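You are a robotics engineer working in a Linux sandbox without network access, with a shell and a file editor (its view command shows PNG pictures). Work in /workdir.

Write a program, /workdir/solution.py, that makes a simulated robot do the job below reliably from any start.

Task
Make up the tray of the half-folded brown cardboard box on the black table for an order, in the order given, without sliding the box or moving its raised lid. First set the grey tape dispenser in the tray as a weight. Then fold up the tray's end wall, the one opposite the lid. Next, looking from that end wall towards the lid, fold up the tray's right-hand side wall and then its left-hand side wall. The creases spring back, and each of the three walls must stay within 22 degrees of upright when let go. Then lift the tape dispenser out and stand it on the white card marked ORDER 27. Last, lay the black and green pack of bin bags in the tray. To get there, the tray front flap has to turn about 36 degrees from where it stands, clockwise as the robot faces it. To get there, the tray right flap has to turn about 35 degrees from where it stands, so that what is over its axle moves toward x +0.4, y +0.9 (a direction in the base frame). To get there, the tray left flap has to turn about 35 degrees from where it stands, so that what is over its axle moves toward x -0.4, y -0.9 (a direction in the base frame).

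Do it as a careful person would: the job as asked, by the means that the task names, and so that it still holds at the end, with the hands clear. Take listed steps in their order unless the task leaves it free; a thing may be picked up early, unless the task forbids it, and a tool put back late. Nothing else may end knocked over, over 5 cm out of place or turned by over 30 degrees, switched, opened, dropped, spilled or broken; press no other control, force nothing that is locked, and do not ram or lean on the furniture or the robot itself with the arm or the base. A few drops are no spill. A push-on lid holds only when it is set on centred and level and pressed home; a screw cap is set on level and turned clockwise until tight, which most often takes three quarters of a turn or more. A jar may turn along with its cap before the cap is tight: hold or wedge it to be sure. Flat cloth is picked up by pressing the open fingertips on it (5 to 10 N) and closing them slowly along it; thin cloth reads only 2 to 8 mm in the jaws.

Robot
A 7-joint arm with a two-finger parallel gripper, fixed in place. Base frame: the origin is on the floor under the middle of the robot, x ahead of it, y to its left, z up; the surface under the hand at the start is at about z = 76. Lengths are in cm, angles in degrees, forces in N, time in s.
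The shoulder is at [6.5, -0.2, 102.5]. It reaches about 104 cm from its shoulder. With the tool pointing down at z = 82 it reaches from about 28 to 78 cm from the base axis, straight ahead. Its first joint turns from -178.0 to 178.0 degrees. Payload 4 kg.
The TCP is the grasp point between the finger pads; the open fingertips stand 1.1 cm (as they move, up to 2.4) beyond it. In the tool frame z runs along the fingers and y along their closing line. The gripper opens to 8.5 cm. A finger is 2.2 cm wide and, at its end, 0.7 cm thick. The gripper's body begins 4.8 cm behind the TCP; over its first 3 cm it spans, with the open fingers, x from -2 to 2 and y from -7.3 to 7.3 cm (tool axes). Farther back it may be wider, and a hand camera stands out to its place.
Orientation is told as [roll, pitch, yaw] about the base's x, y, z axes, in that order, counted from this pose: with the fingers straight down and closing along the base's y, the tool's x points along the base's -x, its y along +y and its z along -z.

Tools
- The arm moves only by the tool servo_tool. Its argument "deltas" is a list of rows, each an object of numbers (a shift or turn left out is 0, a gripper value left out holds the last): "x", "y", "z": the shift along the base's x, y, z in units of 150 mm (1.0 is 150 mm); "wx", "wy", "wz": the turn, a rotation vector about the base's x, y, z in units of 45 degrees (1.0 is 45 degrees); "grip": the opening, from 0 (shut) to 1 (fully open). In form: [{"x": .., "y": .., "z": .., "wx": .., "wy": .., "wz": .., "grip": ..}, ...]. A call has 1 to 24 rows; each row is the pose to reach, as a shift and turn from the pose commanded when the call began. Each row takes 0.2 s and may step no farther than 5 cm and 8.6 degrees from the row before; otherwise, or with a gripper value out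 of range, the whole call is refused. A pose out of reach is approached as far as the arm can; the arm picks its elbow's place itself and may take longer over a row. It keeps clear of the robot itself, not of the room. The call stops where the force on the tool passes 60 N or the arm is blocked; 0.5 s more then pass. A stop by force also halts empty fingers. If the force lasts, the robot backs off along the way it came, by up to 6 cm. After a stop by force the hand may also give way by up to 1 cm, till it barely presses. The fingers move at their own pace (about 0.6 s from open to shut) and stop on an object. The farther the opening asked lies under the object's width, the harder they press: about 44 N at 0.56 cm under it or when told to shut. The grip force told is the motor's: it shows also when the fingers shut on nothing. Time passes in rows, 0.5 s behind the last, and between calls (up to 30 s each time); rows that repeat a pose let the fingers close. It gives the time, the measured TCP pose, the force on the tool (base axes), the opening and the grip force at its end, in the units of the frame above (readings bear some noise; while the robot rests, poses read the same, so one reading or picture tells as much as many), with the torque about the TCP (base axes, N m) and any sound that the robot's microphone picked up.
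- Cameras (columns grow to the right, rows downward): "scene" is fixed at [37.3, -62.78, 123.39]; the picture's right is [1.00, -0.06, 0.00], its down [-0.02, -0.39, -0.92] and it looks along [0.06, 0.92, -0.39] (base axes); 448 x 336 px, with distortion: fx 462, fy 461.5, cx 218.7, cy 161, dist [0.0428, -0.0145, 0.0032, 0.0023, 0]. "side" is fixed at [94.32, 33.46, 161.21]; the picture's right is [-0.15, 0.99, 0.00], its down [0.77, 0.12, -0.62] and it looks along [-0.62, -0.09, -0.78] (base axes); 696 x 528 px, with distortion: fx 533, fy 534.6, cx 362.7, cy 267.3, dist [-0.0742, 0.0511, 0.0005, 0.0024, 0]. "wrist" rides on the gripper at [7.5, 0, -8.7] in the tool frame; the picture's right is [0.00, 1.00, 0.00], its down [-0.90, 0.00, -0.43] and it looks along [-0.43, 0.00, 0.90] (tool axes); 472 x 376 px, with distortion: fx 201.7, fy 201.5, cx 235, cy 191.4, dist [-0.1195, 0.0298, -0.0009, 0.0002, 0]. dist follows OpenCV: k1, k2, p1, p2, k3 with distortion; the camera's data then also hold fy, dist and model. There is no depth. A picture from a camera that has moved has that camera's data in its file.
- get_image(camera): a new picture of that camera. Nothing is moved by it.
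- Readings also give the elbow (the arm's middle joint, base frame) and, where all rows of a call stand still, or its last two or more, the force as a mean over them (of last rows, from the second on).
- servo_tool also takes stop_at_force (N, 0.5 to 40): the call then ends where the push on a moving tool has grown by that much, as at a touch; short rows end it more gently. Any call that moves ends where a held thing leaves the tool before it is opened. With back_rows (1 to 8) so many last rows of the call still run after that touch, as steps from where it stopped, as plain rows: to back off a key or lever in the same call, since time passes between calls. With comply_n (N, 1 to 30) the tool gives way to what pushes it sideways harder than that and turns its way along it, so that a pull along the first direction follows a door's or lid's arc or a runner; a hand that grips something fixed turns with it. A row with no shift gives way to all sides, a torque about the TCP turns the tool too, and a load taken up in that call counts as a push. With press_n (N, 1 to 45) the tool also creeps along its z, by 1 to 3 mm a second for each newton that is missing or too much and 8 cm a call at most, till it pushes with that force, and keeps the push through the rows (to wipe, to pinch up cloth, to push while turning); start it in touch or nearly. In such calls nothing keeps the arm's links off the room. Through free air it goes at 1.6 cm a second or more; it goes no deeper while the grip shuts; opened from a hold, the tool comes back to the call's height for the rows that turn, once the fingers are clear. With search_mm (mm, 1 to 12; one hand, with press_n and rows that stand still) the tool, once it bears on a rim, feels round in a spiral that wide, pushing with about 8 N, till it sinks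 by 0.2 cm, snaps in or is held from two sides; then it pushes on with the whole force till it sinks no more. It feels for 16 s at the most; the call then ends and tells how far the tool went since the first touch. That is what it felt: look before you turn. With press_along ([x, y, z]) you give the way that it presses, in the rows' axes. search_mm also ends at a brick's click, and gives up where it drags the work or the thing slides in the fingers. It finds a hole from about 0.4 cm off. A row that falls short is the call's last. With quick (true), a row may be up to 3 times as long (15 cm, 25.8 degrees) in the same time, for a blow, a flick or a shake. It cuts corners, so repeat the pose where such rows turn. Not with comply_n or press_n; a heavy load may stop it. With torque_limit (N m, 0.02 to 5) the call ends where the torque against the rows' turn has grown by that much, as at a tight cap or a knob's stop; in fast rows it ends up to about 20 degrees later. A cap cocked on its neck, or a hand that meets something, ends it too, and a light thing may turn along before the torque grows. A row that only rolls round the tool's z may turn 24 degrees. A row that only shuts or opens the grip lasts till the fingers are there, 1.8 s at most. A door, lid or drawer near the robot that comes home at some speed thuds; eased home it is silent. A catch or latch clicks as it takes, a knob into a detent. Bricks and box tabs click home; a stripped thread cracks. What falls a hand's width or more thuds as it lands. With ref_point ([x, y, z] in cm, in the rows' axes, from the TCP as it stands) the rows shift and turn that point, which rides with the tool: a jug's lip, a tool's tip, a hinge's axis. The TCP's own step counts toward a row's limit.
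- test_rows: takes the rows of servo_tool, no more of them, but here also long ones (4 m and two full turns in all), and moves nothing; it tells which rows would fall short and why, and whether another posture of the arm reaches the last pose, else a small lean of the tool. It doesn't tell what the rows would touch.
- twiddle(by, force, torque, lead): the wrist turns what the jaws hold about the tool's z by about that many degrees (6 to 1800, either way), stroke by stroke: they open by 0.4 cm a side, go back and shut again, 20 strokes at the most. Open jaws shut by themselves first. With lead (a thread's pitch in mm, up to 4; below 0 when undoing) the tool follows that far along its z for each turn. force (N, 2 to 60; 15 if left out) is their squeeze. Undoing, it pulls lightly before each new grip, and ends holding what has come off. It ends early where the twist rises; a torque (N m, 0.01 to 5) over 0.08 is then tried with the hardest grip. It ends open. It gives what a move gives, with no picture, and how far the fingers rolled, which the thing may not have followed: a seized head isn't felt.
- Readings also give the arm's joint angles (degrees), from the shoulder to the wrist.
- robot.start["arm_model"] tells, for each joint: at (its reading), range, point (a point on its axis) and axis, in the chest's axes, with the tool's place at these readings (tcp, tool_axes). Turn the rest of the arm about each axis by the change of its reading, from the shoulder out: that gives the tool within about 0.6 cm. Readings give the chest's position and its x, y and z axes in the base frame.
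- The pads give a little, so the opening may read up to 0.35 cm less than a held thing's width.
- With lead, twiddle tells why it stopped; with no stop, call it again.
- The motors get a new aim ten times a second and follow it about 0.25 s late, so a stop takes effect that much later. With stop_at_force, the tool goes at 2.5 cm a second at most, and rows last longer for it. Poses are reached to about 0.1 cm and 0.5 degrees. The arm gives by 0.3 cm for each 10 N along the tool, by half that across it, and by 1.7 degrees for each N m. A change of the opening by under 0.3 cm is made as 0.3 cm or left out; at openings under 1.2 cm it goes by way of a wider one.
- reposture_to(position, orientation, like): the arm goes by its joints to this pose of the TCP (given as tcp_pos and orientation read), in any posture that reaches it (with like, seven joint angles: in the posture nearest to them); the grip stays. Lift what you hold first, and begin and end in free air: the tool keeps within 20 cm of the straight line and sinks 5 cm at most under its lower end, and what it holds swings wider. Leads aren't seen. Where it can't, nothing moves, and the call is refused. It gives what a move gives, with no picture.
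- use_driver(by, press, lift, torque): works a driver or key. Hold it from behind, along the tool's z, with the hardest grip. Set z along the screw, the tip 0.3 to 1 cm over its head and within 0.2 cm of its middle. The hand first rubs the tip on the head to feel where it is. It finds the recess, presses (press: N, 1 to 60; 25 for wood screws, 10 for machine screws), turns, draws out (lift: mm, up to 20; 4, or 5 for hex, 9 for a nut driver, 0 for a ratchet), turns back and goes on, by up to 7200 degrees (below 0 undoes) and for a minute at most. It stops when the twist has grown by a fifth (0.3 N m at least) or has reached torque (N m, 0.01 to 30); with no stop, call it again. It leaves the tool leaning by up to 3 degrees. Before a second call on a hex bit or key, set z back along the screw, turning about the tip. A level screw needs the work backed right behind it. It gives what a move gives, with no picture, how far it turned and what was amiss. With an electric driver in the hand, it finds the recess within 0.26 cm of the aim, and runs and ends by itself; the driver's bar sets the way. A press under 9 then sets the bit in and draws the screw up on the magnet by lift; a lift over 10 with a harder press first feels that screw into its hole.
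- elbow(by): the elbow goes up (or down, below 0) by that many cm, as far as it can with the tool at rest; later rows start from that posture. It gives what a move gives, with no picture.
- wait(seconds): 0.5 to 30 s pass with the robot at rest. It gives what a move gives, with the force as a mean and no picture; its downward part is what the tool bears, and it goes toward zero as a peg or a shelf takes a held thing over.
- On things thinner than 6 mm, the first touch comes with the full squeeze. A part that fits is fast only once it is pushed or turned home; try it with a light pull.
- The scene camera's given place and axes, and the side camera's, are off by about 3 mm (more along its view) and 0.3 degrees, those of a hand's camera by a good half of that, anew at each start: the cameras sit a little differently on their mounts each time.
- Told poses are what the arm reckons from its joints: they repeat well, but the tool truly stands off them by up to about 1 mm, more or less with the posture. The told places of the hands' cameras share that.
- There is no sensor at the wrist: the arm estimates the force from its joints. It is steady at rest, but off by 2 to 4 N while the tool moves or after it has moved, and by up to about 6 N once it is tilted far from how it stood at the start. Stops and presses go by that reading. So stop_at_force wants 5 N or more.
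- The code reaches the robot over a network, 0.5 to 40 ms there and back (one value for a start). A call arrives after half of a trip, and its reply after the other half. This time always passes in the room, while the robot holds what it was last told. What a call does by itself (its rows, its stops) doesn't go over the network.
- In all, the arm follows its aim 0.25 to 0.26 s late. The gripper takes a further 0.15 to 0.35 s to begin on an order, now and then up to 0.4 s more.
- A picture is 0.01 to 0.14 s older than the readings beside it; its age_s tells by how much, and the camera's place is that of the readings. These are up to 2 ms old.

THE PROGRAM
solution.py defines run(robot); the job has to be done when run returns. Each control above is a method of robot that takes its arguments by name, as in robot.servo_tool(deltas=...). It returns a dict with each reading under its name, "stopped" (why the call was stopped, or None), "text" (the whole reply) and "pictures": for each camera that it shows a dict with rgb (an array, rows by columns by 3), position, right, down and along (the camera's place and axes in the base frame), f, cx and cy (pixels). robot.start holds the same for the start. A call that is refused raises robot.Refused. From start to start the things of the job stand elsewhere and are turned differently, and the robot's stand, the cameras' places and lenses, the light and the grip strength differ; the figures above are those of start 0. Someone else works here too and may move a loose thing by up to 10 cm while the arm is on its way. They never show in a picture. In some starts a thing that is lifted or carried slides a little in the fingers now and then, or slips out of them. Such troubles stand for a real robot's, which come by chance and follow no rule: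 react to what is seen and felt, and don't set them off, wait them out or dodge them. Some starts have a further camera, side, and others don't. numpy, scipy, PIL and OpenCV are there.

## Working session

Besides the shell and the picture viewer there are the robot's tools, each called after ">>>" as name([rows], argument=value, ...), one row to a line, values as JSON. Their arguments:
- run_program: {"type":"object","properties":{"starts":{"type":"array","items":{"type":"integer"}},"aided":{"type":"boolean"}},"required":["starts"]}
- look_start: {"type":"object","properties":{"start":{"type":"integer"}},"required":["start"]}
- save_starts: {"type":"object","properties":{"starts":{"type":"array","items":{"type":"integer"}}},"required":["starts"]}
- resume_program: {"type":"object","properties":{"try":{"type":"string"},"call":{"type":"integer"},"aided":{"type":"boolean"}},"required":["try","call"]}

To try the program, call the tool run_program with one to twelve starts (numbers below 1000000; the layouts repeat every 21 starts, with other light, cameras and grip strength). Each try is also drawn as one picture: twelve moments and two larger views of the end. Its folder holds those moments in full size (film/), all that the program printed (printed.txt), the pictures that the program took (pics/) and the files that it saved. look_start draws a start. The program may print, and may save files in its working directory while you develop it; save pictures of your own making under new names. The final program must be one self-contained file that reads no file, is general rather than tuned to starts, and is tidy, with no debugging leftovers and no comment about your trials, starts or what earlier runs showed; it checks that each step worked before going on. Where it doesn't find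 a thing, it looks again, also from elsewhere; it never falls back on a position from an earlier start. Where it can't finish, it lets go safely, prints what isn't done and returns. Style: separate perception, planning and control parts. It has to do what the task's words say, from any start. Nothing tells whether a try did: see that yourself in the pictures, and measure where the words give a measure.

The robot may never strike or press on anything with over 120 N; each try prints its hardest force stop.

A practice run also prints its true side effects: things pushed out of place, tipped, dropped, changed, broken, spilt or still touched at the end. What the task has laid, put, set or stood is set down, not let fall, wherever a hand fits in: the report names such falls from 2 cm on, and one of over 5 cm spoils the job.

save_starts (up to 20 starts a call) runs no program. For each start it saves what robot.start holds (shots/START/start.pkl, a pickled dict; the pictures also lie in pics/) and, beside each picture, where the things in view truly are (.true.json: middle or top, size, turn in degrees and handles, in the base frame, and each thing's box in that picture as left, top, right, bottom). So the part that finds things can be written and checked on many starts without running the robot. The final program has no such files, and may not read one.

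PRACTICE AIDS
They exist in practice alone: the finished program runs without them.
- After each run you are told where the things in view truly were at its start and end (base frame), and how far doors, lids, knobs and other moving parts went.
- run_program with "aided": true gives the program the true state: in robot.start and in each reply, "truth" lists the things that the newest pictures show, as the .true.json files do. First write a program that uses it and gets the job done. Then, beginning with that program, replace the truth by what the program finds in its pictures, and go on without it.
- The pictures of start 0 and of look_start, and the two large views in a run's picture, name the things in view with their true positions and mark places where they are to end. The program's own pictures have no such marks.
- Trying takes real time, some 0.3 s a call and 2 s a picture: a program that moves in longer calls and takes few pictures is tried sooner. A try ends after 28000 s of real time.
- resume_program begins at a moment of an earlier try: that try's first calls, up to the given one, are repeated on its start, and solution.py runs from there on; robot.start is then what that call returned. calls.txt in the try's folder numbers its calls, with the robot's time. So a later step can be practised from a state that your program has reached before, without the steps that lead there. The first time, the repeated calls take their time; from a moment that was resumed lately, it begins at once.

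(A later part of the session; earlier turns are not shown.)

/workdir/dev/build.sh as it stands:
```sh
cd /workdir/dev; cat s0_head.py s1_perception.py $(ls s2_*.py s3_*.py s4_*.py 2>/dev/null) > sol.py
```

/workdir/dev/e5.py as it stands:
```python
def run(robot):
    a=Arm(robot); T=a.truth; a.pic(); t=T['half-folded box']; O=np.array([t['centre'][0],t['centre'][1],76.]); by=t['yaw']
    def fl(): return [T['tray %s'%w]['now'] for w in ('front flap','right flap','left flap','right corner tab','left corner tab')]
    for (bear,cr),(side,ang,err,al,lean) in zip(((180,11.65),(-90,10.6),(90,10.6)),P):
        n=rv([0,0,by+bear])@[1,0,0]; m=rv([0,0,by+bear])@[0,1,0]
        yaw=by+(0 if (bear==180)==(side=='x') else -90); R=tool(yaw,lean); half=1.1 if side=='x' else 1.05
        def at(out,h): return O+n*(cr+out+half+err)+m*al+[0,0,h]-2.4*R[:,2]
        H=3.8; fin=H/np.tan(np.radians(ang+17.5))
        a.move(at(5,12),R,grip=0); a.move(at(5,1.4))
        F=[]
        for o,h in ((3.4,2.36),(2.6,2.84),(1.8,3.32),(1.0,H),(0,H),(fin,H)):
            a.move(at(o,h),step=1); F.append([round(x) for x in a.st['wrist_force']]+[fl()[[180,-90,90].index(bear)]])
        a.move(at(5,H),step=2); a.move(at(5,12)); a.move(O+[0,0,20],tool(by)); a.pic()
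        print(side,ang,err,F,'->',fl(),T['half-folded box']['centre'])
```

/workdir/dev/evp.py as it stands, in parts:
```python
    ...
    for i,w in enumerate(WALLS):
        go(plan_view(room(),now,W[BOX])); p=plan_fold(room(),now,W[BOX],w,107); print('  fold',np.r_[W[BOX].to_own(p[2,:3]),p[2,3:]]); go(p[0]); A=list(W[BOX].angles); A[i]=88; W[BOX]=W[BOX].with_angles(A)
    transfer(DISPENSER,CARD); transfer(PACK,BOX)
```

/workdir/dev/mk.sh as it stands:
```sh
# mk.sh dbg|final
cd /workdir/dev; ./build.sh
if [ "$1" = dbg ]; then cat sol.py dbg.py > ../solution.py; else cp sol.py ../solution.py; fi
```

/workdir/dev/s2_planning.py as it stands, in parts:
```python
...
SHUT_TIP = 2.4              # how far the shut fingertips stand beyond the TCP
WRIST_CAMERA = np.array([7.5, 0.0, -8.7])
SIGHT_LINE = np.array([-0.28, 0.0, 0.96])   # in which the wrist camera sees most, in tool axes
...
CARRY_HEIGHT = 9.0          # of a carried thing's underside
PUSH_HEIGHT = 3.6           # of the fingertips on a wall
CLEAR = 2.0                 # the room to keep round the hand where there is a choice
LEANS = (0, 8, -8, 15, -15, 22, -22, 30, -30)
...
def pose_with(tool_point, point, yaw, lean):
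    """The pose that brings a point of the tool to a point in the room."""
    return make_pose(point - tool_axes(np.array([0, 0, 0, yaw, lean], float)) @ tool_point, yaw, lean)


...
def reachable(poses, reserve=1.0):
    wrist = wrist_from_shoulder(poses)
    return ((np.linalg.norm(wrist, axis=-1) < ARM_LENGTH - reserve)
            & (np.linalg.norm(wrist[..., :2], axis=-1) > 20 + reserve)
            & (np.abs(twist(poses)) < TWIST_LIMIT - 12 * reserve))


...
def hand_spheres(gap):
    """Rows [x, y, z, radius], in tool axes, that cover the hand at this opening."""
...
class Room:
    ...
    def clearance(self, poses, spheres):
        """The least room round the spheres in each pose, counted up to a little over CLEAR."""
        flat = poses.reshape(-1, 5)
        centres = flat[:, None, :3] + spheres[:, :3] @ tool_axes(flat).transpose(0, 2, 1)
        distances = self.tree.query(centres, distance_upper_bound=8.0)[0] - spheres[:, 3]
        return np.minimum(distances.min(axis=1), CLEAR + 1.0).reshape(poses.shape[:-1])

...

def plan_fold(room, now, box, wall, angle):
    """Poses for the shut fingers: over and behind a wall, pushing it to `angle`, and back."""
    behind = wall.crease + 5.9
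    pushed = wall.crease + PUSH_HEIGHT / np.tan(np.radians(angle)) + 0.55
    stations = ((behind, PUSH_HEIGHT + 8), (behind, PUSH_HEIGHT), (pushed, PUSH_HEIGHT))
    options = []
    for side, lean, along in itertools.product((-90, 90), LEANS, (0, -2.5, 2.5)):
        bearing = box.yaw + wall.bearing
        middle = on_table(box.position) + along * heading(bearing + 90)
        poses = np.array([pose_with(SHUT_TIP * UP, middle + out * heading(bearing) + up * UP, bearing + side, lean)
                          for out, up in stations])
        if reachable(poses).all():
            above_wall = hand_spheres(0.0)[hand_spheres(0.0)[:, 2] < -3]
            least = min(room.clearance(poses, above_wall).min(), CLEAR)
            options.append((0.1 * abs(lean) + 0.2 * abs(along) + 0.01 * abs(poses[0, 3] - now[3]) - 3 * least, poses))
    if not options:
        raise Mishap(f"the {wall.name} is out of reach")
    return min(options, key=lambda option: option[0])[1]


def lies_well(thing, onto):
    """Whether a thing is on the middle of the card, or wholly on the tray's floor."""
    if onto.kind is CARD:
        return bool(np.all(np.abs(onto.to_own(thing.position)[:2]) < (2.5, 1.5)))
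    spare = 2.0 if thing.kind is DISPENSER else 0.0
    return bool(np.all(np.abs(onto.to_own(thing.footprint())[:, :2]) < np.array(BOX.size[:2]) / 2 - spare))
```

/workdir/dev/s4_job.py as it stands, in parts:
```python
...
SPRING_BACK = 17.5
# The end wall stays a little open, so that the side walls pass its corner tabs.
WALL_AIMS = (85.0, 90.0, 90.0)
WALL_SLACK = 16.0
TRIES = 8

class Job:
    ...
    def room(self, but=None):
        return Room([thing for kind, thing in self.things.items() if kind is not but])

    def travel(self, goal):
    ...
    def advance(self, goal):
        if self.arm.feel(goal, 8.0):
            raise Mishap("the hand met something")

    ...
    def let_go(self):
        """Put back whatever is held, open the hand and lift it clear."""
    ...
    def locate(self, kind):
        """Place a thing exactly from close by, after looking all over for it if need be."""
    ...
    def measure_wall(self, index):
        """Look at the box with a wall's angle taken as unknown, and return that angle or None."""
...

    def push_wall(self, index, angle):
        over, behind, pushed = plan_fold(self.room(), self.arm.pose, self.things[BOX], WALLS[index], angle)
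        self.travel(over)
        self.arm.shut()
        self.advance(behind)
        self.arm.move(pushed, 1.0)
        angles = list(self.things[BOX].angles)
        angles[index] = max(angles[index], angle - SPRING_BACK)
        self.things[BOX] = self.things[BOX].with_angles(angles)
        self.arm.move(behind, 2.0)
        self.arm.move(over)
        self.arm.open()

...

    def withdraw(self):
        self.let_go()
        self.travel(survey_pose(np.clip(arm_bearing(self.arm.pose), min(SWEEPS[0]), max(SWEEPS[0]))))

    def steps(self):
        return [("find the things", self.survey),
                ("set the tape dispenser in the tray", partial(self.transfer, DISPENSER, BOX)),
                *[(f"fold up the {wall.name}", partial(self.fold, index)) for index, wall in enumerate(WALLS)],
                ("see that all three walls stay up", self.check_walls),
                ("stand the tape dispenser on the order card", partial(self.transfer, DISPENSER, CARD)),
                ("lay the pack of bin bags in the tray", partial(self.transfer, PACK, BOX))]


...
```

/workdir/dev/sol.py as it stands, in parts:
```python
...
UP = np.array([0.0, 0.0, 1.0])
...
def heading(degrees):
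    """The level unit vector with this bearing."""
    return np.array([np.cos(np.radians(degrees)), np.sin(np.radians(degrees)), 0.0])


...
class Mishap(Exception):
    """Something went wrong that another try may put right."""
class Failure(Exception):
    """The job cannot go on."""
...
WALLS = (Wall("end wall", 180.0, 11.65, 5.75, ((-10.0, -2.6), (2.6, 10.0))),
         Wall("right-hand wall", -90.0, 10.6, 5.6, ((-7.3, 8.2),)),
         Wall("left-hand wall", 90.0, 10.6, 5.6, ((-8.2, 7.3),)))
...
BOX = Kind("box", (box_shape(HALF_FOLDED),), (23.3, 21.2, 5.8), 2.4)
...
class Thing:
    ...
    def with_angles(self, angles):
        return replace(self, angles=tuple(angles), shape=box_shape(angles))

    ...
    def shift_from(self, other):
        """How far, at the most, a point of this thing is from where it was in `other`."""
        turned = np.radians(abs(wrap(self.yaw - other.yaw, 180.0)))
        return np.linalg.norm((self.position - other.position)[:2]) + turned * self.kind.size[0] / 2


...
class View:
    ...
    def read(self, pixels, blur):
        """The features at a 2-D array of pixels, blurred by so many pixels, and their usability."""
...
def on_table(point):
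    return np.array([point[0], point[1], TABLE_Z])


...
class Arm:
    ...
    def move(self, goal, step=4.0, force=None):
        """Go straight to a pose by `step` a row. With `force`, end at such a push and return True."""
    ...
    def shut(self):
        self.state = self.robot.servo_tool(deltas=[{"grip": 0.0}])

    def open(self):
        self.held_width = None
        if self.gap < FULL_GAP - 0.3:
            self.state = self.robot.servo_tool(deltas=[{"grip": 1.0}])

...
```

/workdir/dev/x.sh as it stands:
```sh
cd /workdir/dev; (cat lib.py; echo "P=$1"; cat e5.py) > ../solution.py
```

>>> resume_program(try="runs/008_start0", call=34, aided=true)

```text
start 0: the program ran to its end; ended at 129 s after 37 calls; force stops 0; side effects: none; picture: runs/010_start0/film.png
truly, at the start (base frame, cm): tape dispenser middle [64.3, -0.7, 79.6], turned 45.0 degrees; half-folded box middle [44.5, 23.3, 76.1], turned -25.0 degrees; tray front flap middle [32.5, 29.0, 78.4], turned to 54.0 degrees (shut 90.0, open 0.0); tray right flap middle [38.9, 12.5, 78.4], turned to 55.0 degrees (shut 90.0, open 0.0); tray left flap middle [49.3, 34.6, 78.4], turned to 55.0 degrees (shut 90.0, open 0.0); order card middle [20.5, 41.7, 76.1], turned 45.0 degrees; roll of bin bags middle [22.7, 62.2, 78.6], turned 45.0 degrees; tray left corner tab middle [37.9, 38.6, 79.7], turned to 64.0 degrees (shut 90.0, open 0.0); tray right corner tab middle [28.8, 19.0, 79.8], turned to 81.0 degrees (shut 90.0, open 0.0); kitchen roll pack middle [59.7, 60.1, 106.0], turned -46.0 degrees; box lid middle [-5.2, 71.4, 106.5], turned to -0.0 degrees (shut 0.0, open 98.0); takeaway box middle [-5.5, 71.2, 104.6], turned -138.0 degrees; box lid middle [-5.4, 71.9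, 100.1], turned to -0.0 degrees (shut 0.0, open 98.0); lid left corner tab middle [65.1, 25.8, 100.7], turned to 85.4 degrees (shut 85.0, open 0.0); takeaway box middle [-5.7, 71.7, 98.2], turned -139.0 degrees; kitchen roll pack middle [45.0, 74.0, 86.0], turned -40.0 degrees
truly, at the end (base frame, cm): tape dispenser middle [44.4, 23.3, 79.8], turned -25.0 degrees; half-folded box middle [44.5, 23.3, 76.1], turned -25.0 degrees; tray front flap middle [33.3, 28.6, 78.8], turned to 73.7 degrees (shut 90.0, open 0.0); tray right flap middle [39.4, 13.6, 78.8], turned to 81.2 degrees (shut 90.0, open 0.0); tray left flap middle [48.5, 32.9, 78.9], turned to 95.2 degrees (shut 90.0, open 0.0); order card middle [20.5, 41.7, 76.1], turned 45.0 degrees; roll of bin bags middle [22.7, 62.2, 78.6], turned 45.0 degrees; lid front flap middle [61.2, 15.6, 100.0], turned to 74.0 degrees (shut 74.0, open 0.0); lid right corner tab middle [55.9, 6.0, 100.7], turned to 85.4 degrees (shut 85.0, open 0.0); lid left corner tab middle [65.1, 25.8, 100.7], turned to 85.4 degrees (shut 85.0, open 0.0); lid top flap middle [62.3, 15.1, 87.4], turned to 82.0 degrees (shut 82.0, open 0.0); tray left corner tab middle [38.3, 36.7, 79.8], turned to 123.2 degrees (shut 90.0, open 0.0); tray right corner tab middle [30.3, 19.0, 79.8], turned to 101.6 degrees (shut 90.0, open 0.0); lid right flap middle [54.6, 5.1, 88.5], turned to 73.0 degrees (shut 73.0, open 0.0); lid left flap middle [65.0, 27.3, 88.5], turned to 73.0 degrees (shut 73.0, open 0.0); lid back flap middle [57.9, 17.1, 76.1], turned to 0.0 degrees (shut 98.0, open 0.0)
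truly, parts that move: tray front flap turns from 90 (shut) to 0 (open) degrees: 54 at the start, 53.9 to 96.3 on the way, 73.7 at the end; tray right flap turns from 90 (shut) to 0 (open) degrees: 55 at the start, 54.9 to 99.2 on the way, 81.2 at the end; tray left flap turns from 90 (shut) to 0 (open) degrees: 55 at the start, 54.9 to 112.8 on the way, 95.2 at the end; tray left corner tab turns from 90 (shut) to 0 (open) degrees: 64 at the start, 64 to 140.9 on the way, 123.2 at the end; tray right corner tab turns from 90 (shut) to 0 (open) degrees: 81 at the start, 81 to 119.6 on the way, 101.6 at the end; box lid turns from 0 (shut) to 98 (open) degrees: -0 at the start, -0 to -0 on the way, -0 at the end; box lid turns from 0 (shut) to 98 (open) degrees: -0 at the start, -0 to -0 on the way, -0 at the end; lid left corner tab turns from 85 (shut) to 0 (open) degrees: 85.4 at the start, 85.4 to 85.4 on the way, 85.4 at the end
y 84 0.5 [[0, -1, 0, 53.9], [-1, 1, -2, 55.4], [-2, 0, -1, 66.8], [0, 0, -2, 76.7], [-1, 0, 0, 87.3], [-2, 1, 1, 96.3]] -> [78.5, 54.9, 54.9, 81.0, 64.0] [44.5, 23.3, 76.1]
y 88 0.5 [[0, -1, 0, 54.9], [0, -2, 0, 58.8], [-1, -2, 0, 68.5], [-1, 0, -1, 77.9], [0, -4, 0, 86.3], [0, -4, -1, 99.2]] -> [76.9, 81.4, 54.9, 101.8, 64.0] [44.6, 23.3, 76.1]
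y 88 -0.5 [[1, 2, -2, 64.5], [1, 2, 1, 73.7], [0, 2, 0, 80.1], [0, 3, 0, 89.0], [0, 1, 0, 100.7], [0, 2, -1, 112.8]] -> [73.7, 81.2, 95.2, 101.6, 123.2] [44.5, 23.3, 76.1]
```

```bash
cd /workdir/dev && ./x.sh "[('y',84,-0.5,0,0),('y',88,0,0,0),('y',88,0.5,0,-22)]"
```

```text
(no output)
```

>>> resume_program(try="runs/008_start0", call=34, aided=true)

```text
start 0: the program ran to its end; ended at 131 s after 37 calls; force stops 0; side effects: none; picture: runs/011_start0/film.png
truly, at the start (base frame, cm): tape dispenser middle [64.3, -0.7, 79.6], turned 45.0 degrees; half-folded box middle [44.5, 23.3, 76.1], turned -25.0 degrees; tray front flap middle [32.5, 29.0, 78.4], turned to 54.0 degrees (shut 90.0, open 0.0); tray right flap middle [38.9, 12.5, 78.4], turned to 55.0 degrees (shut 90.0, open 0.0); tray left flap middle [49.3, 34.6, 78.4], turned to 55.0 degrees (shut 90.0, open 0.0); order card middle [20.5, 41.7, 76.1], turned 45.0 degrees; roll of bin bags middle [22.7, 62.2, 78.6], turned 45.0 degrees; tray left corner tab middle [37.9, 38.6, 79.7], turned to 64.0 degrees (shut 90.0, open 0.0); tray right corner tab middle [28.8, 19.0, 79.8], turned to 81.0 degrees (shut 90.0, open 0.0); kitchen roll pack middle [59.7, 60.1, 106.0], turned -46.0 degrees; box lid middle [-5.2, 71.4, 106.5], turned to -0.0 degrees (shut 0.0, open 98.0); takeaway box middle [-5.5, 71.2, 104.6], turned -138.0 degrees; box lid middle [-5.4, 71.9, 100.1], turned to -0.0 degrees (shut 0.0, open 98.0); lid left corner tab middle [65.1, 25.8, 100.7], turned to 85.4 degrees (shut 85.0, open 0.0); takeaway box middle [-5.7, 71.7, 98.2], turned -139.0 degrees; kitchen roll pack middle [45.0, 74.0, 86.0], turned -40.0 degrees
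truly, at the end (base frame, cm): tape dispenser middle [44.8, 24.3, 79.8], turned -25.0 degrees; half-folded box middle [45.0, 24.3, 76.1], turned -25.0 degrees; tray front flap middle [34.3, 29.3, 78.9], turned to 86.3 degrees (shut 90.0, open 0.0); tray right flap middle [39.7, 14.2, 78.8], turned to 73.7 degrees (shut 90.0, open 0.0); tray left flap middle [48.9, 33.8, 78.8], turned to 96.4 degrees (shut 90.0, open 0.0); order card middle [20.5, 41.7, 76.1], turned 45.0 degrees; roll of bin bags middle [22.7, 62.2, 78.6], turned 45.0 degrees; lid front flap middle [61.6, 16.5, 100.0], turned to 74.0 degrees (shut 74.0, open 0.0); lid right corner tab middle [56.3, 7.0, 100.7], turned to 85.4 degrees (shut 85.0, open 0.0); tray right corner tab middle [31.2, 19.1, 79.6], turned to 82.9 degrees (shut 90.0, open 0.0); lid top flap middle [62.7, 16.0, 87.4], turned to 82.0 degrees (shut 82.0, open 0.0); lid right flap middle [55.0, 6.1, 88.5], turned to 73.0 degrees (shut 73.0, open 0.0); lid left corner tab middle [65.5, 26.7, 100.7], turned to 85.4 degrees (shut 85.0, open 0.0); tray left corner tab middle [39.0, 37.1, 79.6], turned to 140.7 degrees (shut 90.0, open 0.0); lid left flap middle [65.4, 28.3, 88.5], turned to 73.0 degrees (shut 73.0, open 0.0); lid back flap middle [58.4, 18.0, 76.1], turned to 0.0 degrees (shut 98.0, open 0.0)
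truly, parts that move: tray front flap turns from 90 (shut) to 0 (open) degrees: 54 at the start, 53.9 to 108.4 on the way, 86.3 at the end; tray right flap turns from 90 (shut) to 0 (open) degrees: 55 at the start, 54.9 to 91.6 on the way, 73.7 at the end; tray left flap turns from 90 (shut) to 0 (open) degrees: 55 at the start, 54.5 to 113.8 on the way, 96.4 at the end; tray left corner tab turns from 90 (shut) to 0 (open) degrees: 64 at the start, 64 to 157.4 on the way, 140.7 at the end; tray right corner tab turns from 90 (shut) to 0 (open) degrees: 81 at the start, 81 to 94.7 on the way, 82.9 at the end; box lid turns from 0 (shut) to 98 (open) degrees: -0 at the start, -0 to -0 on the way, -0 at the end; box lid turns from 0 (shut) to 98 (open) degrees: -0 at the start, -0 to -0 on the way, -0 at the end; lid left corner tab turns from 85 (shut) to 0 (open) degrees: 85.4 at the start, 85.4 to 85.4 on the way, 85.4 at the end
y 84 -0.5 [[-1, -1, 0, 60.0], [-3, 1, -2, 69.1], [-2, 0, 0, 78.9], [0, 1, -3, 87.7], [-2, 0, 0, 98.8], [-2, 1, 1, 108.4]] -> [90.9, 54.9, 54.6, 81.0, 66.2] [44.5, 23.3, 76.1]
y 88 0 [[-1, -2, 1, 56.2], [0, -2, -1, 65.0], [0, -3, 0, 73.8], [-1, -2, -1, 82.5], [-3, -4, -1, 91.5], [-4, -5, 0, 91.6]] -> [90.2, 74.0, 54.5, 83.2, 66.0] [45.0, 24.3, 76.1]
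y 88 0.5 [[1, 2, -1, 65.8], [-1, 2, -1, 73.9], [1, 3, -1, 82.1], [2, 1, -2, 89.1], [0, 1, -2, 102.1], [1, 1, 0, 113.8]] -> [86.3, 73.7, 96.4, 82.9, 140.7] [45.0, 24.3, 76.1]
```

```bash
cd /workdir/dev
python - <<'E'
s=open('s2_planning.py').read()
i=s.index("def plan_fold"); j=s.index("def lies_well")
s=s[:i]+'''def push_stations(wall, angle, inwards):
    """Fingertip places (out from the tray's middle, up) that push a wall to `angle`, from over it on.

    Inwards the fingers rise with the wall's rim, which would catch on them if it had to slide up.
    """
    reached = wall.crease + PUSH_HEIGHT / np.tan(np.radians(angle))
    if inwards:
        upright = wall.crease + FINGER_HALF
        way = [(upright + 5.0, PUSH_HEIGHT - 2.4), (upright + 1.0, PUSH_HEIGHT), (reached + FINGER_HALF, PUSH_HEIGHT)]
    else:
        way = [(wall.crease - 4.0, PUSH_HEIGHT), (reached - FINGER_HALF, PUSH_HEIGHT)]
    start = way[0][0]
    return [(start, 12.0), *way, (start, PUSH_HEIGHT), (start, 12.0)]


def plan_push(room, now, box, wall, angle, inwards):
    """The poses in which the shut fingers push a wall to `angle` and draw back."""
    hand = hand_spheres(0.0)
    bearing = box.yaw + wall.bearing
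    options = []
    for side, lean, along in itertools.product((-90, 90), LEANS, (0, -2.5, 2.5, -5.5, 5.5)):
        middle = on_table(box.position) + along * heading(bearing + 90)
        poses = np.array([pose_with(SHUT_TIP * UP, middle + out * heading(bearing) + up * UP, bearing + side, lean)
                          for out, up in push_stations(wall, angle, inwards)])
        if reachable(poses).all():
            least = min(room.clearance(poses, hand[hand[:, 2] < -3]).min(), room.clearance(poses[1], hand) + 1, CLEAR)
            options.append((0.1 * abs(lean) + 0.2 * abs(along) + 0.01 * abs(poses[0, 3] - now[3]) - 3 * least, poses))
    if not options:
        raise Mishap(f"the {wall.name} is out of reach")
    return min(options, key=lambda option: option[0])[1]


'''+s[j:]
s=s.replace("PUSH_HEIGHT = 3.6           # of the fingertips on a wall","PUSH_HEIGHT = 4.2           # of the fingertips on a wall")
s=s.replace("WRIST_CAMERA =","FINGER_HALF = 1.05          # from between the shut fingers to the middle of a wall that they touch\nWRIST_CAMERA =")
open('s2_planning.py','w').write(s)
s=open('s4_job.py').read()
s=s.replace('''# The end wall stays a little open, so that the side walls pass its corner tabs.
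WALL_AIMS = (85.0, 90.0, 90.0)
WALL_SLACK = 16.0
''','''UPRIGHT = (74.0, 106.0)
# An end wall that is past upright jams its corner tabs against the side walls as these come up.
ALMOST_UPRIGHT = (80.0, 87.0)
''')
i=s.index("    def push_wall"); j=s.index("    def withdraw")
s=s[:i]+'''    def push_wall(self, index, rest):
        """Push a wall past the angle `rest` by as much as it springs back."""
        angles = list(self.things[BOX].angles)
        inwards = rest > angles[index]
        over, behind, *way = plan_push(self.room(), self.arm.pose, self.things[BOX], WALLS[index],
                                       rest + (SPRING_BACK if inwards else -SPRING_BACK), inwards)
        self.travel(over)
        self.arm.shut()
        self.advance(behind)
        angles[index] = rest
        self.things[BOX] = self.things[BOX].with_angles(angles)
        for pose in way:
            self.arm.move(pose, 1.0)
        self.arm.open()

    def fold(self, index, low, high):
        """Fold a wall till it rests between two angles, each push putting right what the last one missed."""
        aim = (low + high) / 2
        rest = aim - 3.0
        for _ in range(5):
            before = self.things[BOX]
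            try:
                self.push_wall(index, rest)
            except Mishap as mishap:
                print(f"Trying again: {mishap}.")
                self.let_go()
            angle = self.measure_wall(index)
            if angle is None:
                self.locate(BOX)
            elif low <= angle <= high:
                return
            elif self.things[BOX].shift_from(before) > 1.0:
                rest = aim - 3.0
            else:
                rest = aim if angle > high else min(rest + aim - angle, aim + 8.0)
        raise Failure(f"the {WALLS[index].name} does not stay upright")

    def check_walls(self):
        """Fold again any wall that a later one has pushed back."""
        for index, angle in enumerate(self.things[BOX].angles):
            if not UPRIGHT[0] <= angle <= UPRIGHT[1]:
                self.fold(index, *UPRIGHT)

'''+s[j:]
s=s.replace('''                *[(f"fold up the {wall.name}", partial(self.fold, index)) for index, wall in enumerate(WALLS)],
''','''                ("fold up the end wall", partial(self.fold, 0, *ALMOST_UPRIGHT)),
                ("fold up the right-hand wall", partial(self.fold, 1, *UPRIGHT)),
                ("fold up the left-hand wall", partial(self.fold, 2, *UPRIGHT)),
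''')
open('s4_job.py','w').write(s)
E
sed -i 's/p=plan_fold(room(),now,W\[BOX\],w,107)/p=plan_push(room(),now,W[BOX],w,107,True)/; s/to_own(p\[2,:3\]),p\[2,3:\]/to_own(p[3,:3]),p[3,3:]/' evp.py; ./mk.sh dbg; OMP_NUM_THREADS=1 python evp.py 0 7 | grep fold; python sheet.py ../runs/008_start0 p01 p02 p03 p05 p06 p07
```

```text
  fold [ -11.4    0.     6.6 -115.     0. ]
  fold [  0.  -10.4   6.6 -25.    0. ]
  fold [ -0.   10.4   6.6 -25.    0. ]
  fold [ -11.4    0.     6.6 -115.     0. ]
  fold [  0.  -10.4   6.6 -25.    0. ]
  fold [ -6.1  10.4   6.5 -25.  -15. ]
```

View /workdir/view/a.png

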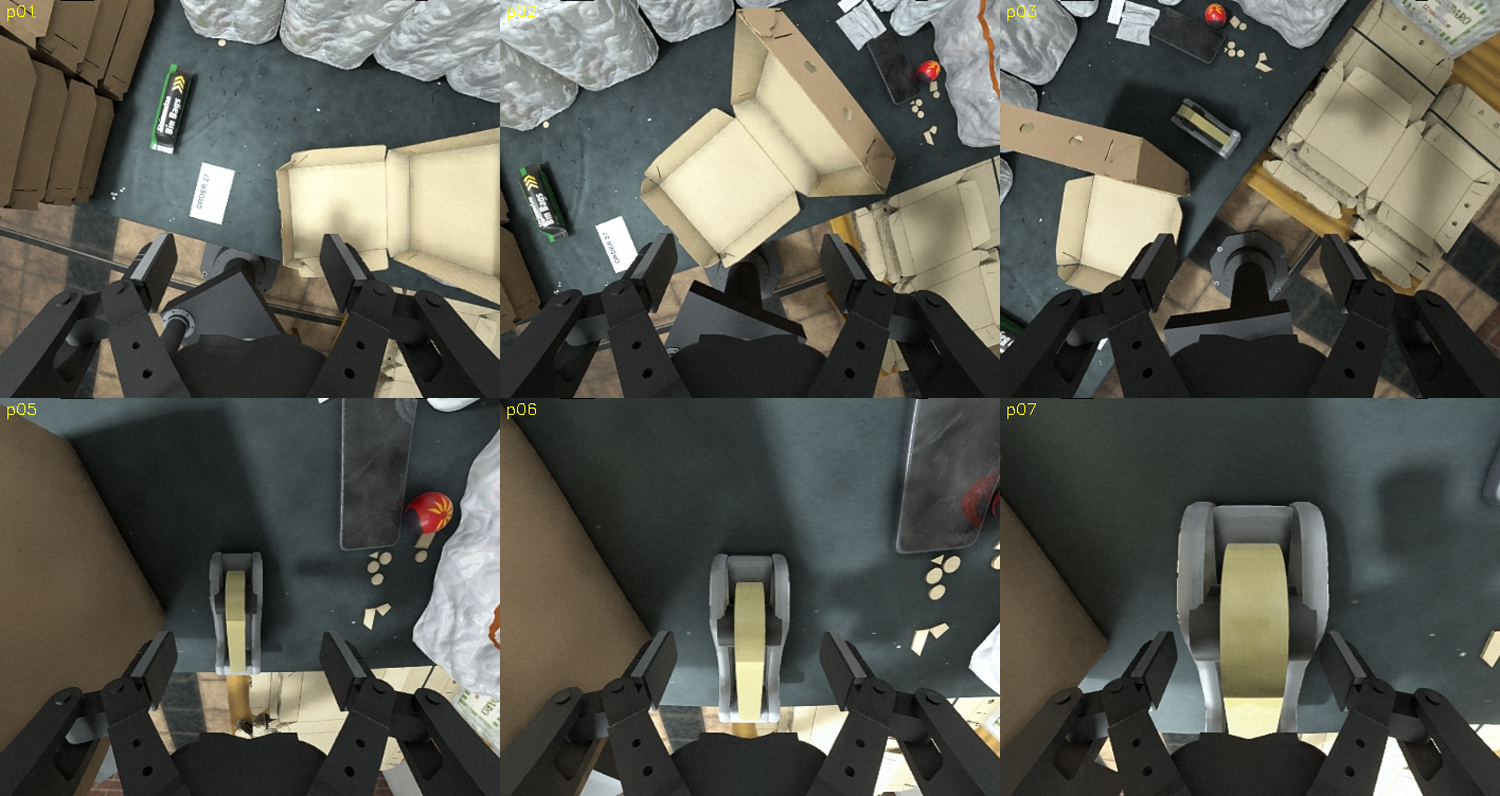

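```bash
cd /workdir/dev && sed -i 's/0.2 \* abs(along)/0.4 * abs(along)/' s2_planning.py && ./mk.sh dbg && cat > lg.sh <<'E'
# lg.sh RUN : short log summary
for d in /workdir/runs/$1_start*; do echo "== $(basename $d)"; grep -E "MOVED|WALL|INHAND|left the|passed|blocked" $d/log.txt | grep -v "INHAND.*tilt [01] " | cut -c1-${2:-130}; done
E
chmod +x lg.sh
```

```text
(no output)
```

>>> run_program(starts=[0,7,13,1], aided=true)

```text
start 0: the program ran to its end; ended at 264 s after 118 calls; force stops 0; side effects: none; picture: runs/012_start0/film.png
truly, at the start (base frame, cm): tape dispenser middle [64.3, -0.7, 79.6], turned 45.0 degrees; half-folded box middle [44.5, 23.3, 76.1], turned -25.0 degrees; tray front flap middle [32.5, 29.0, 78.4], turned to 54.0 degrees (shut 90.0, open 0.0); tray right flap middle [38.9, 12.5, 78.4], turned to 55.0 degrees (shut 90.0, open 0.0); tray left flap middle [49.3, 34.6, 78.4], turned to 55.0 degrees (shut 90.0, open 0.0); order card middle [20.5, 41.7, 76.1], turned 45.0 degrees; roll of bin bags middle [22.7, 62.2, 78.6], turned 45.0 degrees; tray left corner tab middle [37.9, 38.6, 79.7], turned to 64.0 degrees (shut 90.0, open 0.0); tray right corner tab middle [28.8, 19.0, 79.8], turned to 81.0 degrees (shut 90.0, open 0.0); kitchen roll pack middle [59.7, 60.1, 106.0], turned -46.0 degrees; box lid middle [-5.2, 71.4, 106.5], turned to -0.0 degrees (shut 0.0, open 98.0); takeaway box middle [-5.5, 71.2, 104.6], turned -138.0 degrees; box lid middle [-5.4, 71.9, 100.1], turned to -0.0 degrees (shut 0.0, open 98.0); lid left corner tab middle [65.1, 25.8, 100.7], turned to 85.4 degrees (shut 85.0, open 0.0); takeaway box middle [-5.7, 71.7, 98.2], turned -139.0 degrees; kitchen roll pack middle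 [45.0, 74.0, 86.0], turned -40.0 degrees
truly, at the end (base frame, cm): tape dispenser middle [20.3, 41.7, 79.8], turned 45.0 degrees; half-folded box middle [44.5, 23.3, 76.1], turned -25.0 degrees; tray front flap middle [33.3, 28.5, 78.8], turned to 75.1 degrees (shut 90.0, open 0.0); tray right flap middle [39.5, 13.7, 78.9], turned to 85.9 degrees (shut 90.0, open 0.0); tray left flap middle [48.6, 33.1, 78.9], turned to 89.2 degrees (shut 90.0, open 0.0); order card middle [20.5, 41.8, 76.1], turned 45.0 degrees; roll of bin bags middle [42.5, 24.0, 78.8], turned -25.0 degrees; lid front flap middle [61.2, 15.6, 100.0], turned to 74.0 degrees (shut 74.0, open 0.0); lid right corner tab middle [55.9, 6.0, 100.7], turned to 85.4 degrees (shut 85.0, open 0.0); lid left corner tab middle [65.1, 25.8, 100.7], turned to 85.4 degrees (shut 85.0, open 0.0); lid right flap middle [54.6, 5.1, 88.5], turned to 73.0 degrees (shut 73.0, open 0.0); lid top flap middle [62.3, 15.1, 87.4], turned to 82.0 degrees (shut 82.0, open 0.0); lid left flap middle [65.0, 27.3, 88.5], turned to 73.0 degrees (shut 73.0, open 0.0); tray right corner tab middle [30.4, 19.2, 79.8], turned to 111.3 degrees (shut 90.0, open 0.0); tray left corner tab middle [38.4, 36.7, 79.8], turned to 116.8 degrees (shut 90.0, open 0.0); lid back flap middle [57.9, 17.1, 76.1], turned to -0.0 degrees (shut 98.0, open 0.0)
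truly, parts that move: tray front flap turns from 90 (shut) to 0 (open) degrees: 54 at the start, 53.9 to 97.5 on the way, 75.1 at the end; tray right flap turns from 90 (shut) to 0 (open) degrees: 55 at the start, 54.9 to 103.8 on the way, 85.9 at the end; tray left flap turns from 90 (shut) to 0 (open) degrees: 55 at the start, 54.9 to 107 on the way, 89.2 at the end; tray left corner tab turns from 90 (shut) to 0 (open) degrees: 64 at the start, 64 to 134.7 on the way, 116.8 at the end; tray right corner tab turns from 90 (shut) to 0 (open) degrees: 81 at the start, 81 to 129.2 on the way, 111.3 at the end; box lid turns from 0 (shut) to 98 (open) degrees: -0 at the start, -0 to -0 on the way, -0 at the end; box lid turns from 0 (shut) to 98 (open) degrees: -0 at the start, -0 to -0 on the way, -0 at the end; lid left corner tab turns from 85 (shut) to 0 (open) degrees: 85.4 at the start, 85.4 to 85.4 on the way, 85.4 at the end
Trying again: the pack of bin bags is not where it was.
Done.

start 7: the program ran to its end; ended at 278 s after 119 calls; force stops 0; side effects: none; picture: runs/012_start7/film.png
truly, at the start (base frame, cm): tape dispenser middle [82.0, 2.9, 79.6], turned 45.0 degrees; half-folded box middle [62.2, 26.9, 76.1], turned -25.0 degrees; tray front flap middle [50.2, 32.5, 78.4], turned to 54.0 degrees (shut 90.0, open 0.0); tray right flap middle [56.6, 16.1, 78.4], turned to 55.0 degrees (shut 90.0, open 0.0); tray left flap middle [66.9, 38.2, 78.4], turned to 55.0 degrees (shut 90.0, open 0.0); order card middle [38.2, 45.3, 76.1], turned 45.0 degrees; roll of bin bags middle [40.4, 65.7, 78.6], turned 45.0 degrees; tray right corner tab middle [46.5, 22.6, 79.8], turned to 81.0 degrees (shut 90.0, open 0.0); lid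 right corner tab middle [73.5, 9.6, 100.7], turned to 85.4 degrees (shut 85.0, open 0.0); lid front flap middle [78.9, 19.1, 100.0], turned to 74.0 degrees (shut 74.0, open 0.0); tray left corner tab middle [55.5, 42.2, 79.7], turned to 64.0 degrees (shut 90.0, open 0.0); lid right flap middle [72.3, 8.7, 88.5], turned to 73.0 degrees (shut 73.0, open 0.0); lid left corner tab middle [82.7, 29.4, 100.7], turned to 85.4 degrees (shut 85.0, open 0.0); lid top flap middle [79.9, 18.6, 87.4], turned to 82.0 degrees (shut 82.0, open 0.0); lid left flap middle [82.6, 30.9, 88.5], turned to 73.0 degrees (shut 73.0, open 0.0); lid right back tab middle [70.3, 9.1, 77.6], turned to 87.7 degrees (shut 88.0, open 0.0)
truly, at the end (base frame, cm): tape dispenser middle [37.9, 45.0, 79.8], turned -136.0 degrees; half-folded box middle [62.2, 26.8, 76.1], turned -25.0 degrees; tray front flap middle [51.0, 32.1, 78.8], turned to 74.8 degrees (shut 90.0, open 0.0); tray right flap middle [57.2, 17.2, 78.9], turned to 84.9 degrees (shut 90.0, open 0.0); tray left flap middle [66.2, 36.6, 78.9], turned to 90.7 degrees (shut 90.0, open 0.0); order card middle [38.2, 45.3, 76.1], turned 45.0 degrees; roll of bin bags middle [61.3, 26.8, 78.8], turned -25.0 degrees; lid right corner tab middle [73.5, 9.5, 100.7], turned to 85.4 degrees (shut 85.0, open 0.0); tray right corner tab middle [48.0, 22.7, 79.8], turned to 110.0 degrees (shut 90.0, open 0.0); lid front flap middle [78.8, 19.1, 100.0], turned to 74.0 degrees (shut 74.0, open 0.0); lid right flap middle [72.3, 8.6, 88.5], turned to 73.0 degrees (shut 73.0, open 0.0); tray left corner tab middle [56.1, 40.2, 79.8], turned to 118.6 degrees (shut 90.0, open 0.0); lid left corner tab middle [82.7, 29.3, 100.7], turned to 85.4 degrees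 (shut 85.0, open 0.0)
truly, parts that move: tray front flap turns from 90 (shut) to 0 (open) degrees: 54 at the start, 53.9 to 96.9 on the way, 74.8 at the end; tray right flap turns from 90 (shut) to 0 (open) degrees: 55 at the start, 54.9 to 103 on the way, 84.9 at the end; tray left flap turns from 90 (shut) to 0 (open) degrees: 55 at the start, 54.9 to 108.4 on the way, 90.7 at the end; tray right corner tab turns from 90 (shut) to 0 (open) degrees: 81 at the start, 81 to 128.2 on the way, 110 at the end; lid right corner tab turns from 85 (shut) to 0 (open) degrees: 85.4 at the start, 85.4 to 85.4 on the way, 85.4 at the end; lid front flap turns from 74 (shut) to 0 (open) degrees: 74 at the start, 74 to 74 on the way, 74 at the end; tray left corner tab turns from 90 (shut) to 0 (open) degrees: 64 at the start, 64 to 136.2 on the way, 118.6 at the end; lid right flap turns from 73 (shut) to 0 (open) degrees: 73 at the start, 73 to 73 on the way, 73 at the end
Done.

start 13: the program ran to its end; ended at 535 s after 274 calls; force stops 0; side effects: none; picture: runs/012_start13/film.png
truly, at the start (base frame, cm): tape dispenser middle [67.9, -4.2, 79.6], turned 45.0 degrees; half-folded box middle [48.1, 19.8, 76.1], turned -25.0 degrees; tray front flap middle [36.0, 25.4, 78.4], turned to 54.0 degrees (shut 90.0, open 0.0); tray right flap middle [42.5, 9.0, 78.4], turned to 55.0 degrees (shut 90.0, open 0.0); tray left flap middle [52.8, 31.1, 78.4], turned to 55.0 degrees (shut 90.0, open 0.0); order card middle [24.0, 38.2, 76.1], turned 45.0 degrees; roll of bin bags middle [26.2, 58.6, 78.6], turned 45.0 degrees; tray left corner tab middle [41.4, 35.1, 79.7], turned to 64.0 degrees (shut 90.0, open 0.0); box lid middle [-1.7,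 67.9, 106.5], turned to -0.0 degrees (shut 0.0, open 98.0); takeaway box middle [-1.9, 67.6, 104.6], turned -138.0 degrees; box lid middle [-1.8, 68.4, 100.1], turned to -0.0 degrees (shut 0.0, open 98.0); takeaway box middle [-2.2, 68.1, 98.2], turned -139.0 degrees; tray right corner tab middle [32.4, 15.5, 79.8], turned to 81.0 degrees (shut 90.0, open 0.0); takeaway box middle [-3.8, 69.2, 111.1], turned -139.0 degrees; box lid middle [-2.6, 69.0, 93.6], turned to -0.0 degrees (shut 0.0, open 98.0); box lid middle [-3.5, 69.4, 112.9], turned to -0.0 degrees (shut 0.0, open 98.0)
truly, at the end (base frame, cm): tape dispenser middle [47.8, 19.7, 79.8], turned -25.0 degrees; half-folded box middle [48.1, 19.8, 76.1], turned -25.0 degrees; tray front flap middle [36.8, 25.0, 78.8], turned to 74.3 degrees (shut 90.0, open 0.0); tray right flap middle [43.1, 10.2, 78.9], turned to 85.8 degrees (shut 90.0, open 0.0); tray left flap middle [52.1, 29.6, 78.9], turned to 90.6 degrees (shut 90.0, open 0.0); order card middle [24.0, 38.2, 76.1], turned 45.0 degrees; roll of bin bags middle [26.2, 58.6, 78.6], turned 45.0 degrees; lid right corner tab middle [59.4, 2.5, 100.7], turned to 85.4 degrees (shut 85.0, open 0.0); lid front flap middle [64.7, 12.0, 100.0], turned to 74.0 degrees (shut 74.0, open 0.0); lid left corner tab middle [68.6, 22.3, 100.7], turned to 85.4 degrees (shut 85.0, open 0.0); lid right flap middle [58.1, 1.6, 88.5], turned to 73.0 degrees (shut 73.0, open 0.0); lid top flap middle [65.8, 11.5, 87.4], turned to 82.0 degrees (shut 82.0, open 0.0); tray right corner tab middle [33.9, 15.7, 79.8], turned to 111.3 degrees (shut 90.0, open 0.0); lid left flap middle [68.5, 23.8, 88.5], turned to 73.0 degrees (shut 73.0, open 0.0); tray left corner tab middle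 [42.0, 33.2, 79.8], turned to 117.6 degrees (shut 90.0, open 0.0); lid right back tab middle [56.2, 2.0, 77.6], turned to 87.7 degrees (shut 88.0, open 0.0)
truly, parts that move: tray front flap turns from 90 (shut) to 0 (open) degrees: 54 at the start, 53.9 to 96.7 on the way, 74.3 at the end; tray right flap turns from 90 (shut) to 0 (open) degrees: 55 at the start, 54.9 to 103.4 on the way, 85.8 at the end; tray left flap turns from 90 (shut) to 0 (open) degrees: 55 at the start, 54.9 to 107.8 on the way, 90.6 at the end; tray left corner tab turns from 90 (shut) to 0 (open) degrees: 64 at the start, 64 to 134.4 on the way, 117.6 at the end; box lid turns from 0 (shut) to 98 (open) degrees: -0 at the start, -0 to -0 on the way, -0 at the end; box lid turns from 0 (shut) to 98 (open) degrees: -0 at the start, -0 to -0 on the way, -0 at the end; tray right corner tab turns from 90 (shut) to 0 (open) degrees: 81 at the start, 81 to 128.9 on the way, 111.3 at the end; box lid turns from 0 (shut) to 98 (open) degrees: -0 at the start, -0 to -0 on the way, -0 at the end
Trying again: the tape dispenser is not where it was.
Trying again: the tape dispenser is not where it was.
Trying again: the tape dispenser is not where it was.
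Trying again: the tape dispenser is not where it was.
Trying again: the tape dispenser is not where it was.
Trying again: the tape dispenser is not where it was.
Trying again: the tape dispenser is not where it was.
Trying again: the tape dispenser is not where it was.
Stopped, because the tape dispenser could not be put in its place.
Not done: stand the tape dispenser on the order card; lay the pack of bin bags in the tray.

start 1: the program ran to its end; ended at 248 s after 112 calls; force stops 0; side effects: none; picture: runs/012_start1/film.png
truly, at the start (base frame, cm): tape dispenser middle [75.0, 2.8, 79.6], turned 45.0 degrees; half-folded box middle [55.2, 26.9, 76.1], turned -25.0 degrees; tray front flap middle [43.1, 32.5, 78.4], turned to 54.0 degrees (shut 90.0, open 0.0); tray right flap middle [49.6, 16.0, 78.4], turned to 55.0 degrees (shut 90.0, open 0.0); tray left flap middle [59.9, 38.1, 78.4], turned to 55.0 degrees (shut 90.0, open 0.0); order card middle [31.1, 45.3, 76.1], turned 45.0 degrees; roll of bin bags middle [33.3, 65.7, 78.6], turned 45.0 degrees; lid right corner tab middle [66.5, 9.6, 100.7], turned to 85.4 degrees (shut 85.0, open 0.0); lid right flap middle [65.2, 8.6, 88.5], turned to 73.0 degrees (shut 73.0, open 0.0); lid right back tab middle [63.2, 9.1, 77.6], turned to 87.7 degrees (shut 88.0, open 0.0); lid front flap middle [71.8, 19.1, 100.0], turned to 74.0 degrees (shut 74.0, open 0.0); tray right corner tab middle [39.5, 22.6, 79.8], turned to 81.0 degrees (shut 90.0, open 0.0); lid top flap middle [72.9, 18.6, 87.4], turned to 82.0 degrees (shut 82.0, open 0.0)
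truly, at the end (base frame, cm): tape dispenser middle [31.2, 45.7, 79.8], turned -134.0 degrees; half-folded box middle [54.6, 27.2, 76.1], turned -25.0 degrees; tray front flap middle [42.9, 32.6, 78.6], turned to 64.4 degrees (shut 90.0, open 0.0); tray right flap middle [49.7, 17.8, 78.9], turned to 90.1 degrees (shut 90.0, open 0.0); tray left flap middle [58.6, 37.2, 78.9], turned to 85.4 degrees (shut 90.0, open 0.0); order card middle [31.2, 45.3, 76.1], turned 46.0 degrees; roll of bin bags middle [51.7, 28.6, 78.8], turned -25.0 degrees; lid right corner tab middle [66.0, 10.0, 100.7], turned to 85.4 degrees (shut 85.0, open 0.0); lid front flap middle [71.2, 19.5, 100.0], turned to 74.0 degrees (shut 74.0, open 0.0); tray right corner tab middle [39.8, 23.6, 79.8], turned to 122.8 degrees (shut 90.0, open 0.0); lid left corner tab middle [75.1, 29.7, 100.7], turned to 85.4 degrees (shut 85.0, open 0.0); lid right flap middle [64.7, 9.0, 88.5], turned to 73.0 degrees (shut 73.0, open 0.0); tray left corner tab middle [47.8, 40.9, 79.8], turned to 115.1 degrees (shut 90.0, open 0.0); lid top flap middle [72.3, 19.0, 87.4], turned to 82.0 degrees (shut 82.0, open 0.0); lid left flap middle [75.0, 31.3, 88.5], turned to 73.0 degrees (shut 73.0, open 0.0); lid right back tab middle [62.7, 9.5, 77.6], turned to 87.7 degrees (shut 88.0, open 0.0)
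truly, parts that move: tray front flap turns from 90 (shut) to 0 (open) degrees: 54 at the start, 53.9 to 101.3 on the way, 64.4 at the end; tray right flap turns from 90 (shut) to 0 (open) degrees: 55 at the start, 54.9 to 108.1 on the way, 90.1 at the end; tray left flap turns from 90 (shut) to 0 (open) degrees: 55 at the start, 54.9 to 103.3 on the way, 85.4 at the end; lid right corner tab turns from 85 (shut) to 0 (open) degrees: 85.4 at the start, 85.4 to 85.4 on the way, 85.4 at the end; lid right flap turns from 73 (shut) to 0 (open) degrees: 73 at the start, 73 to 73 on the way, 73 at the end; lid right back tab turns from 88 (shut) to 0 (open) degrees: 87.7 at the start, 87.7 to 87.7 on the way, 87.7 at the end; lid front flap turns from 74 (shut) to 0 (open) degrees: 74 at the start, 74 to 74 on the way, 74 at the end; tray right corner tab turns from 90 (shut) to 0 (open) degrees: 81 at the start, -0.1 to 140.9 on the way, 122.8 at the end
Done.
```

```bash
cd /workdir/dev && ./lg.sh 012
```

```text
== 012_start0
[115.7 #44] WALL 0 81.0 (81.0, 55.0, 55.0) [79.8, 54.9, 54.9]
[135.8 #54] WALL 1 89.5 (81.0, 89.5, 55.0) [74.9, 86.3, 54.9]
[155.9 #64] WALL 2 88.5 (81.5, 90.0, 88.5) [74.9, 86.1, 89.4]
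[209.8 #90] MOVED roll o [22.7 62.2 78.6] -> [17.5 56.1 78.6] 45.0 2 tcp [23.48, 62.86, 83.19]
[239.5 #105] INHAND roll o [-1.2 -0.  -0.4] tilt 3 gap 4.97 at [17.5 56.1 87.6]
== 012_start1
[113.2 #43] WALL 0 86.5 (86.5, 55.0, 55.0) [84.0, 54.9, 54.9]
[132.0 #53] WALL 1 93.5 (86.0, 93.5, 55.0) [79.1, 90.5, 54.9]
[151.0 #63] WALL 2 85.0 (85.5, 93.5, 85.0) [79.1, 90.4, 85.7]
[234.4 #104] MOVED half-f [55.2 26.9 76.1] -> [54.8 27.1 76.1] -25.0 0 tcp [53.14, 27.8, 79.57]
[234.4 #104] INHAND roll o [-1.6  0.  -0.1] tilt 5 gap 4.96 at [51.7 28.5 79.5]
[235.7 #105] MOVED half-f [54.8 27.1 76.1] -> [54.6 27.2 76.1] -25.0 0 tcp [53.12, 27.94, 79.07]
== 012_start13
[117.5 #44] WALL 0 81.0 (81.0, 55.0, 55.0) [79.1, 54.9, 54.9]
[137.0 #54] WALL 1 86.5 (78.0, 86.5, 55.0) [75.1, 85.9, 54.9]
[156.3 #64] WALL 2 88.0 (75.5, 86.5, 88.0) [74.3, 85.8, 90.6]
== 012_start7
[117.8 #43] WALL 0 79.5 (79.5, 55.0, 55.0) [77.5, 54.9, 54.9]
[139.8 #53] WALL 0 81.5 (81.5, 55.0, 55.0) [79.4, 54.9, 54.9]
[158.7 #63] WALL 1 86.5 (79.0, 86.5, 55.0) [75.4, 85.3, 54.9]
[177.6 #73] WALL 2 90.0 (78.5, 86.5, 90.0) [74.5, 85.1, 90.9]
[247.5 #106] INHAND roll o [-0.1 -0.  -0.4] tilt 2 gap 5.01 at [40.3 65.9 87.5]
[257.8 #110] INHAND roll o [0.2 0.  0.1] tilt 3 gap 4.97 at [61.4 26.8 78.9]
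```

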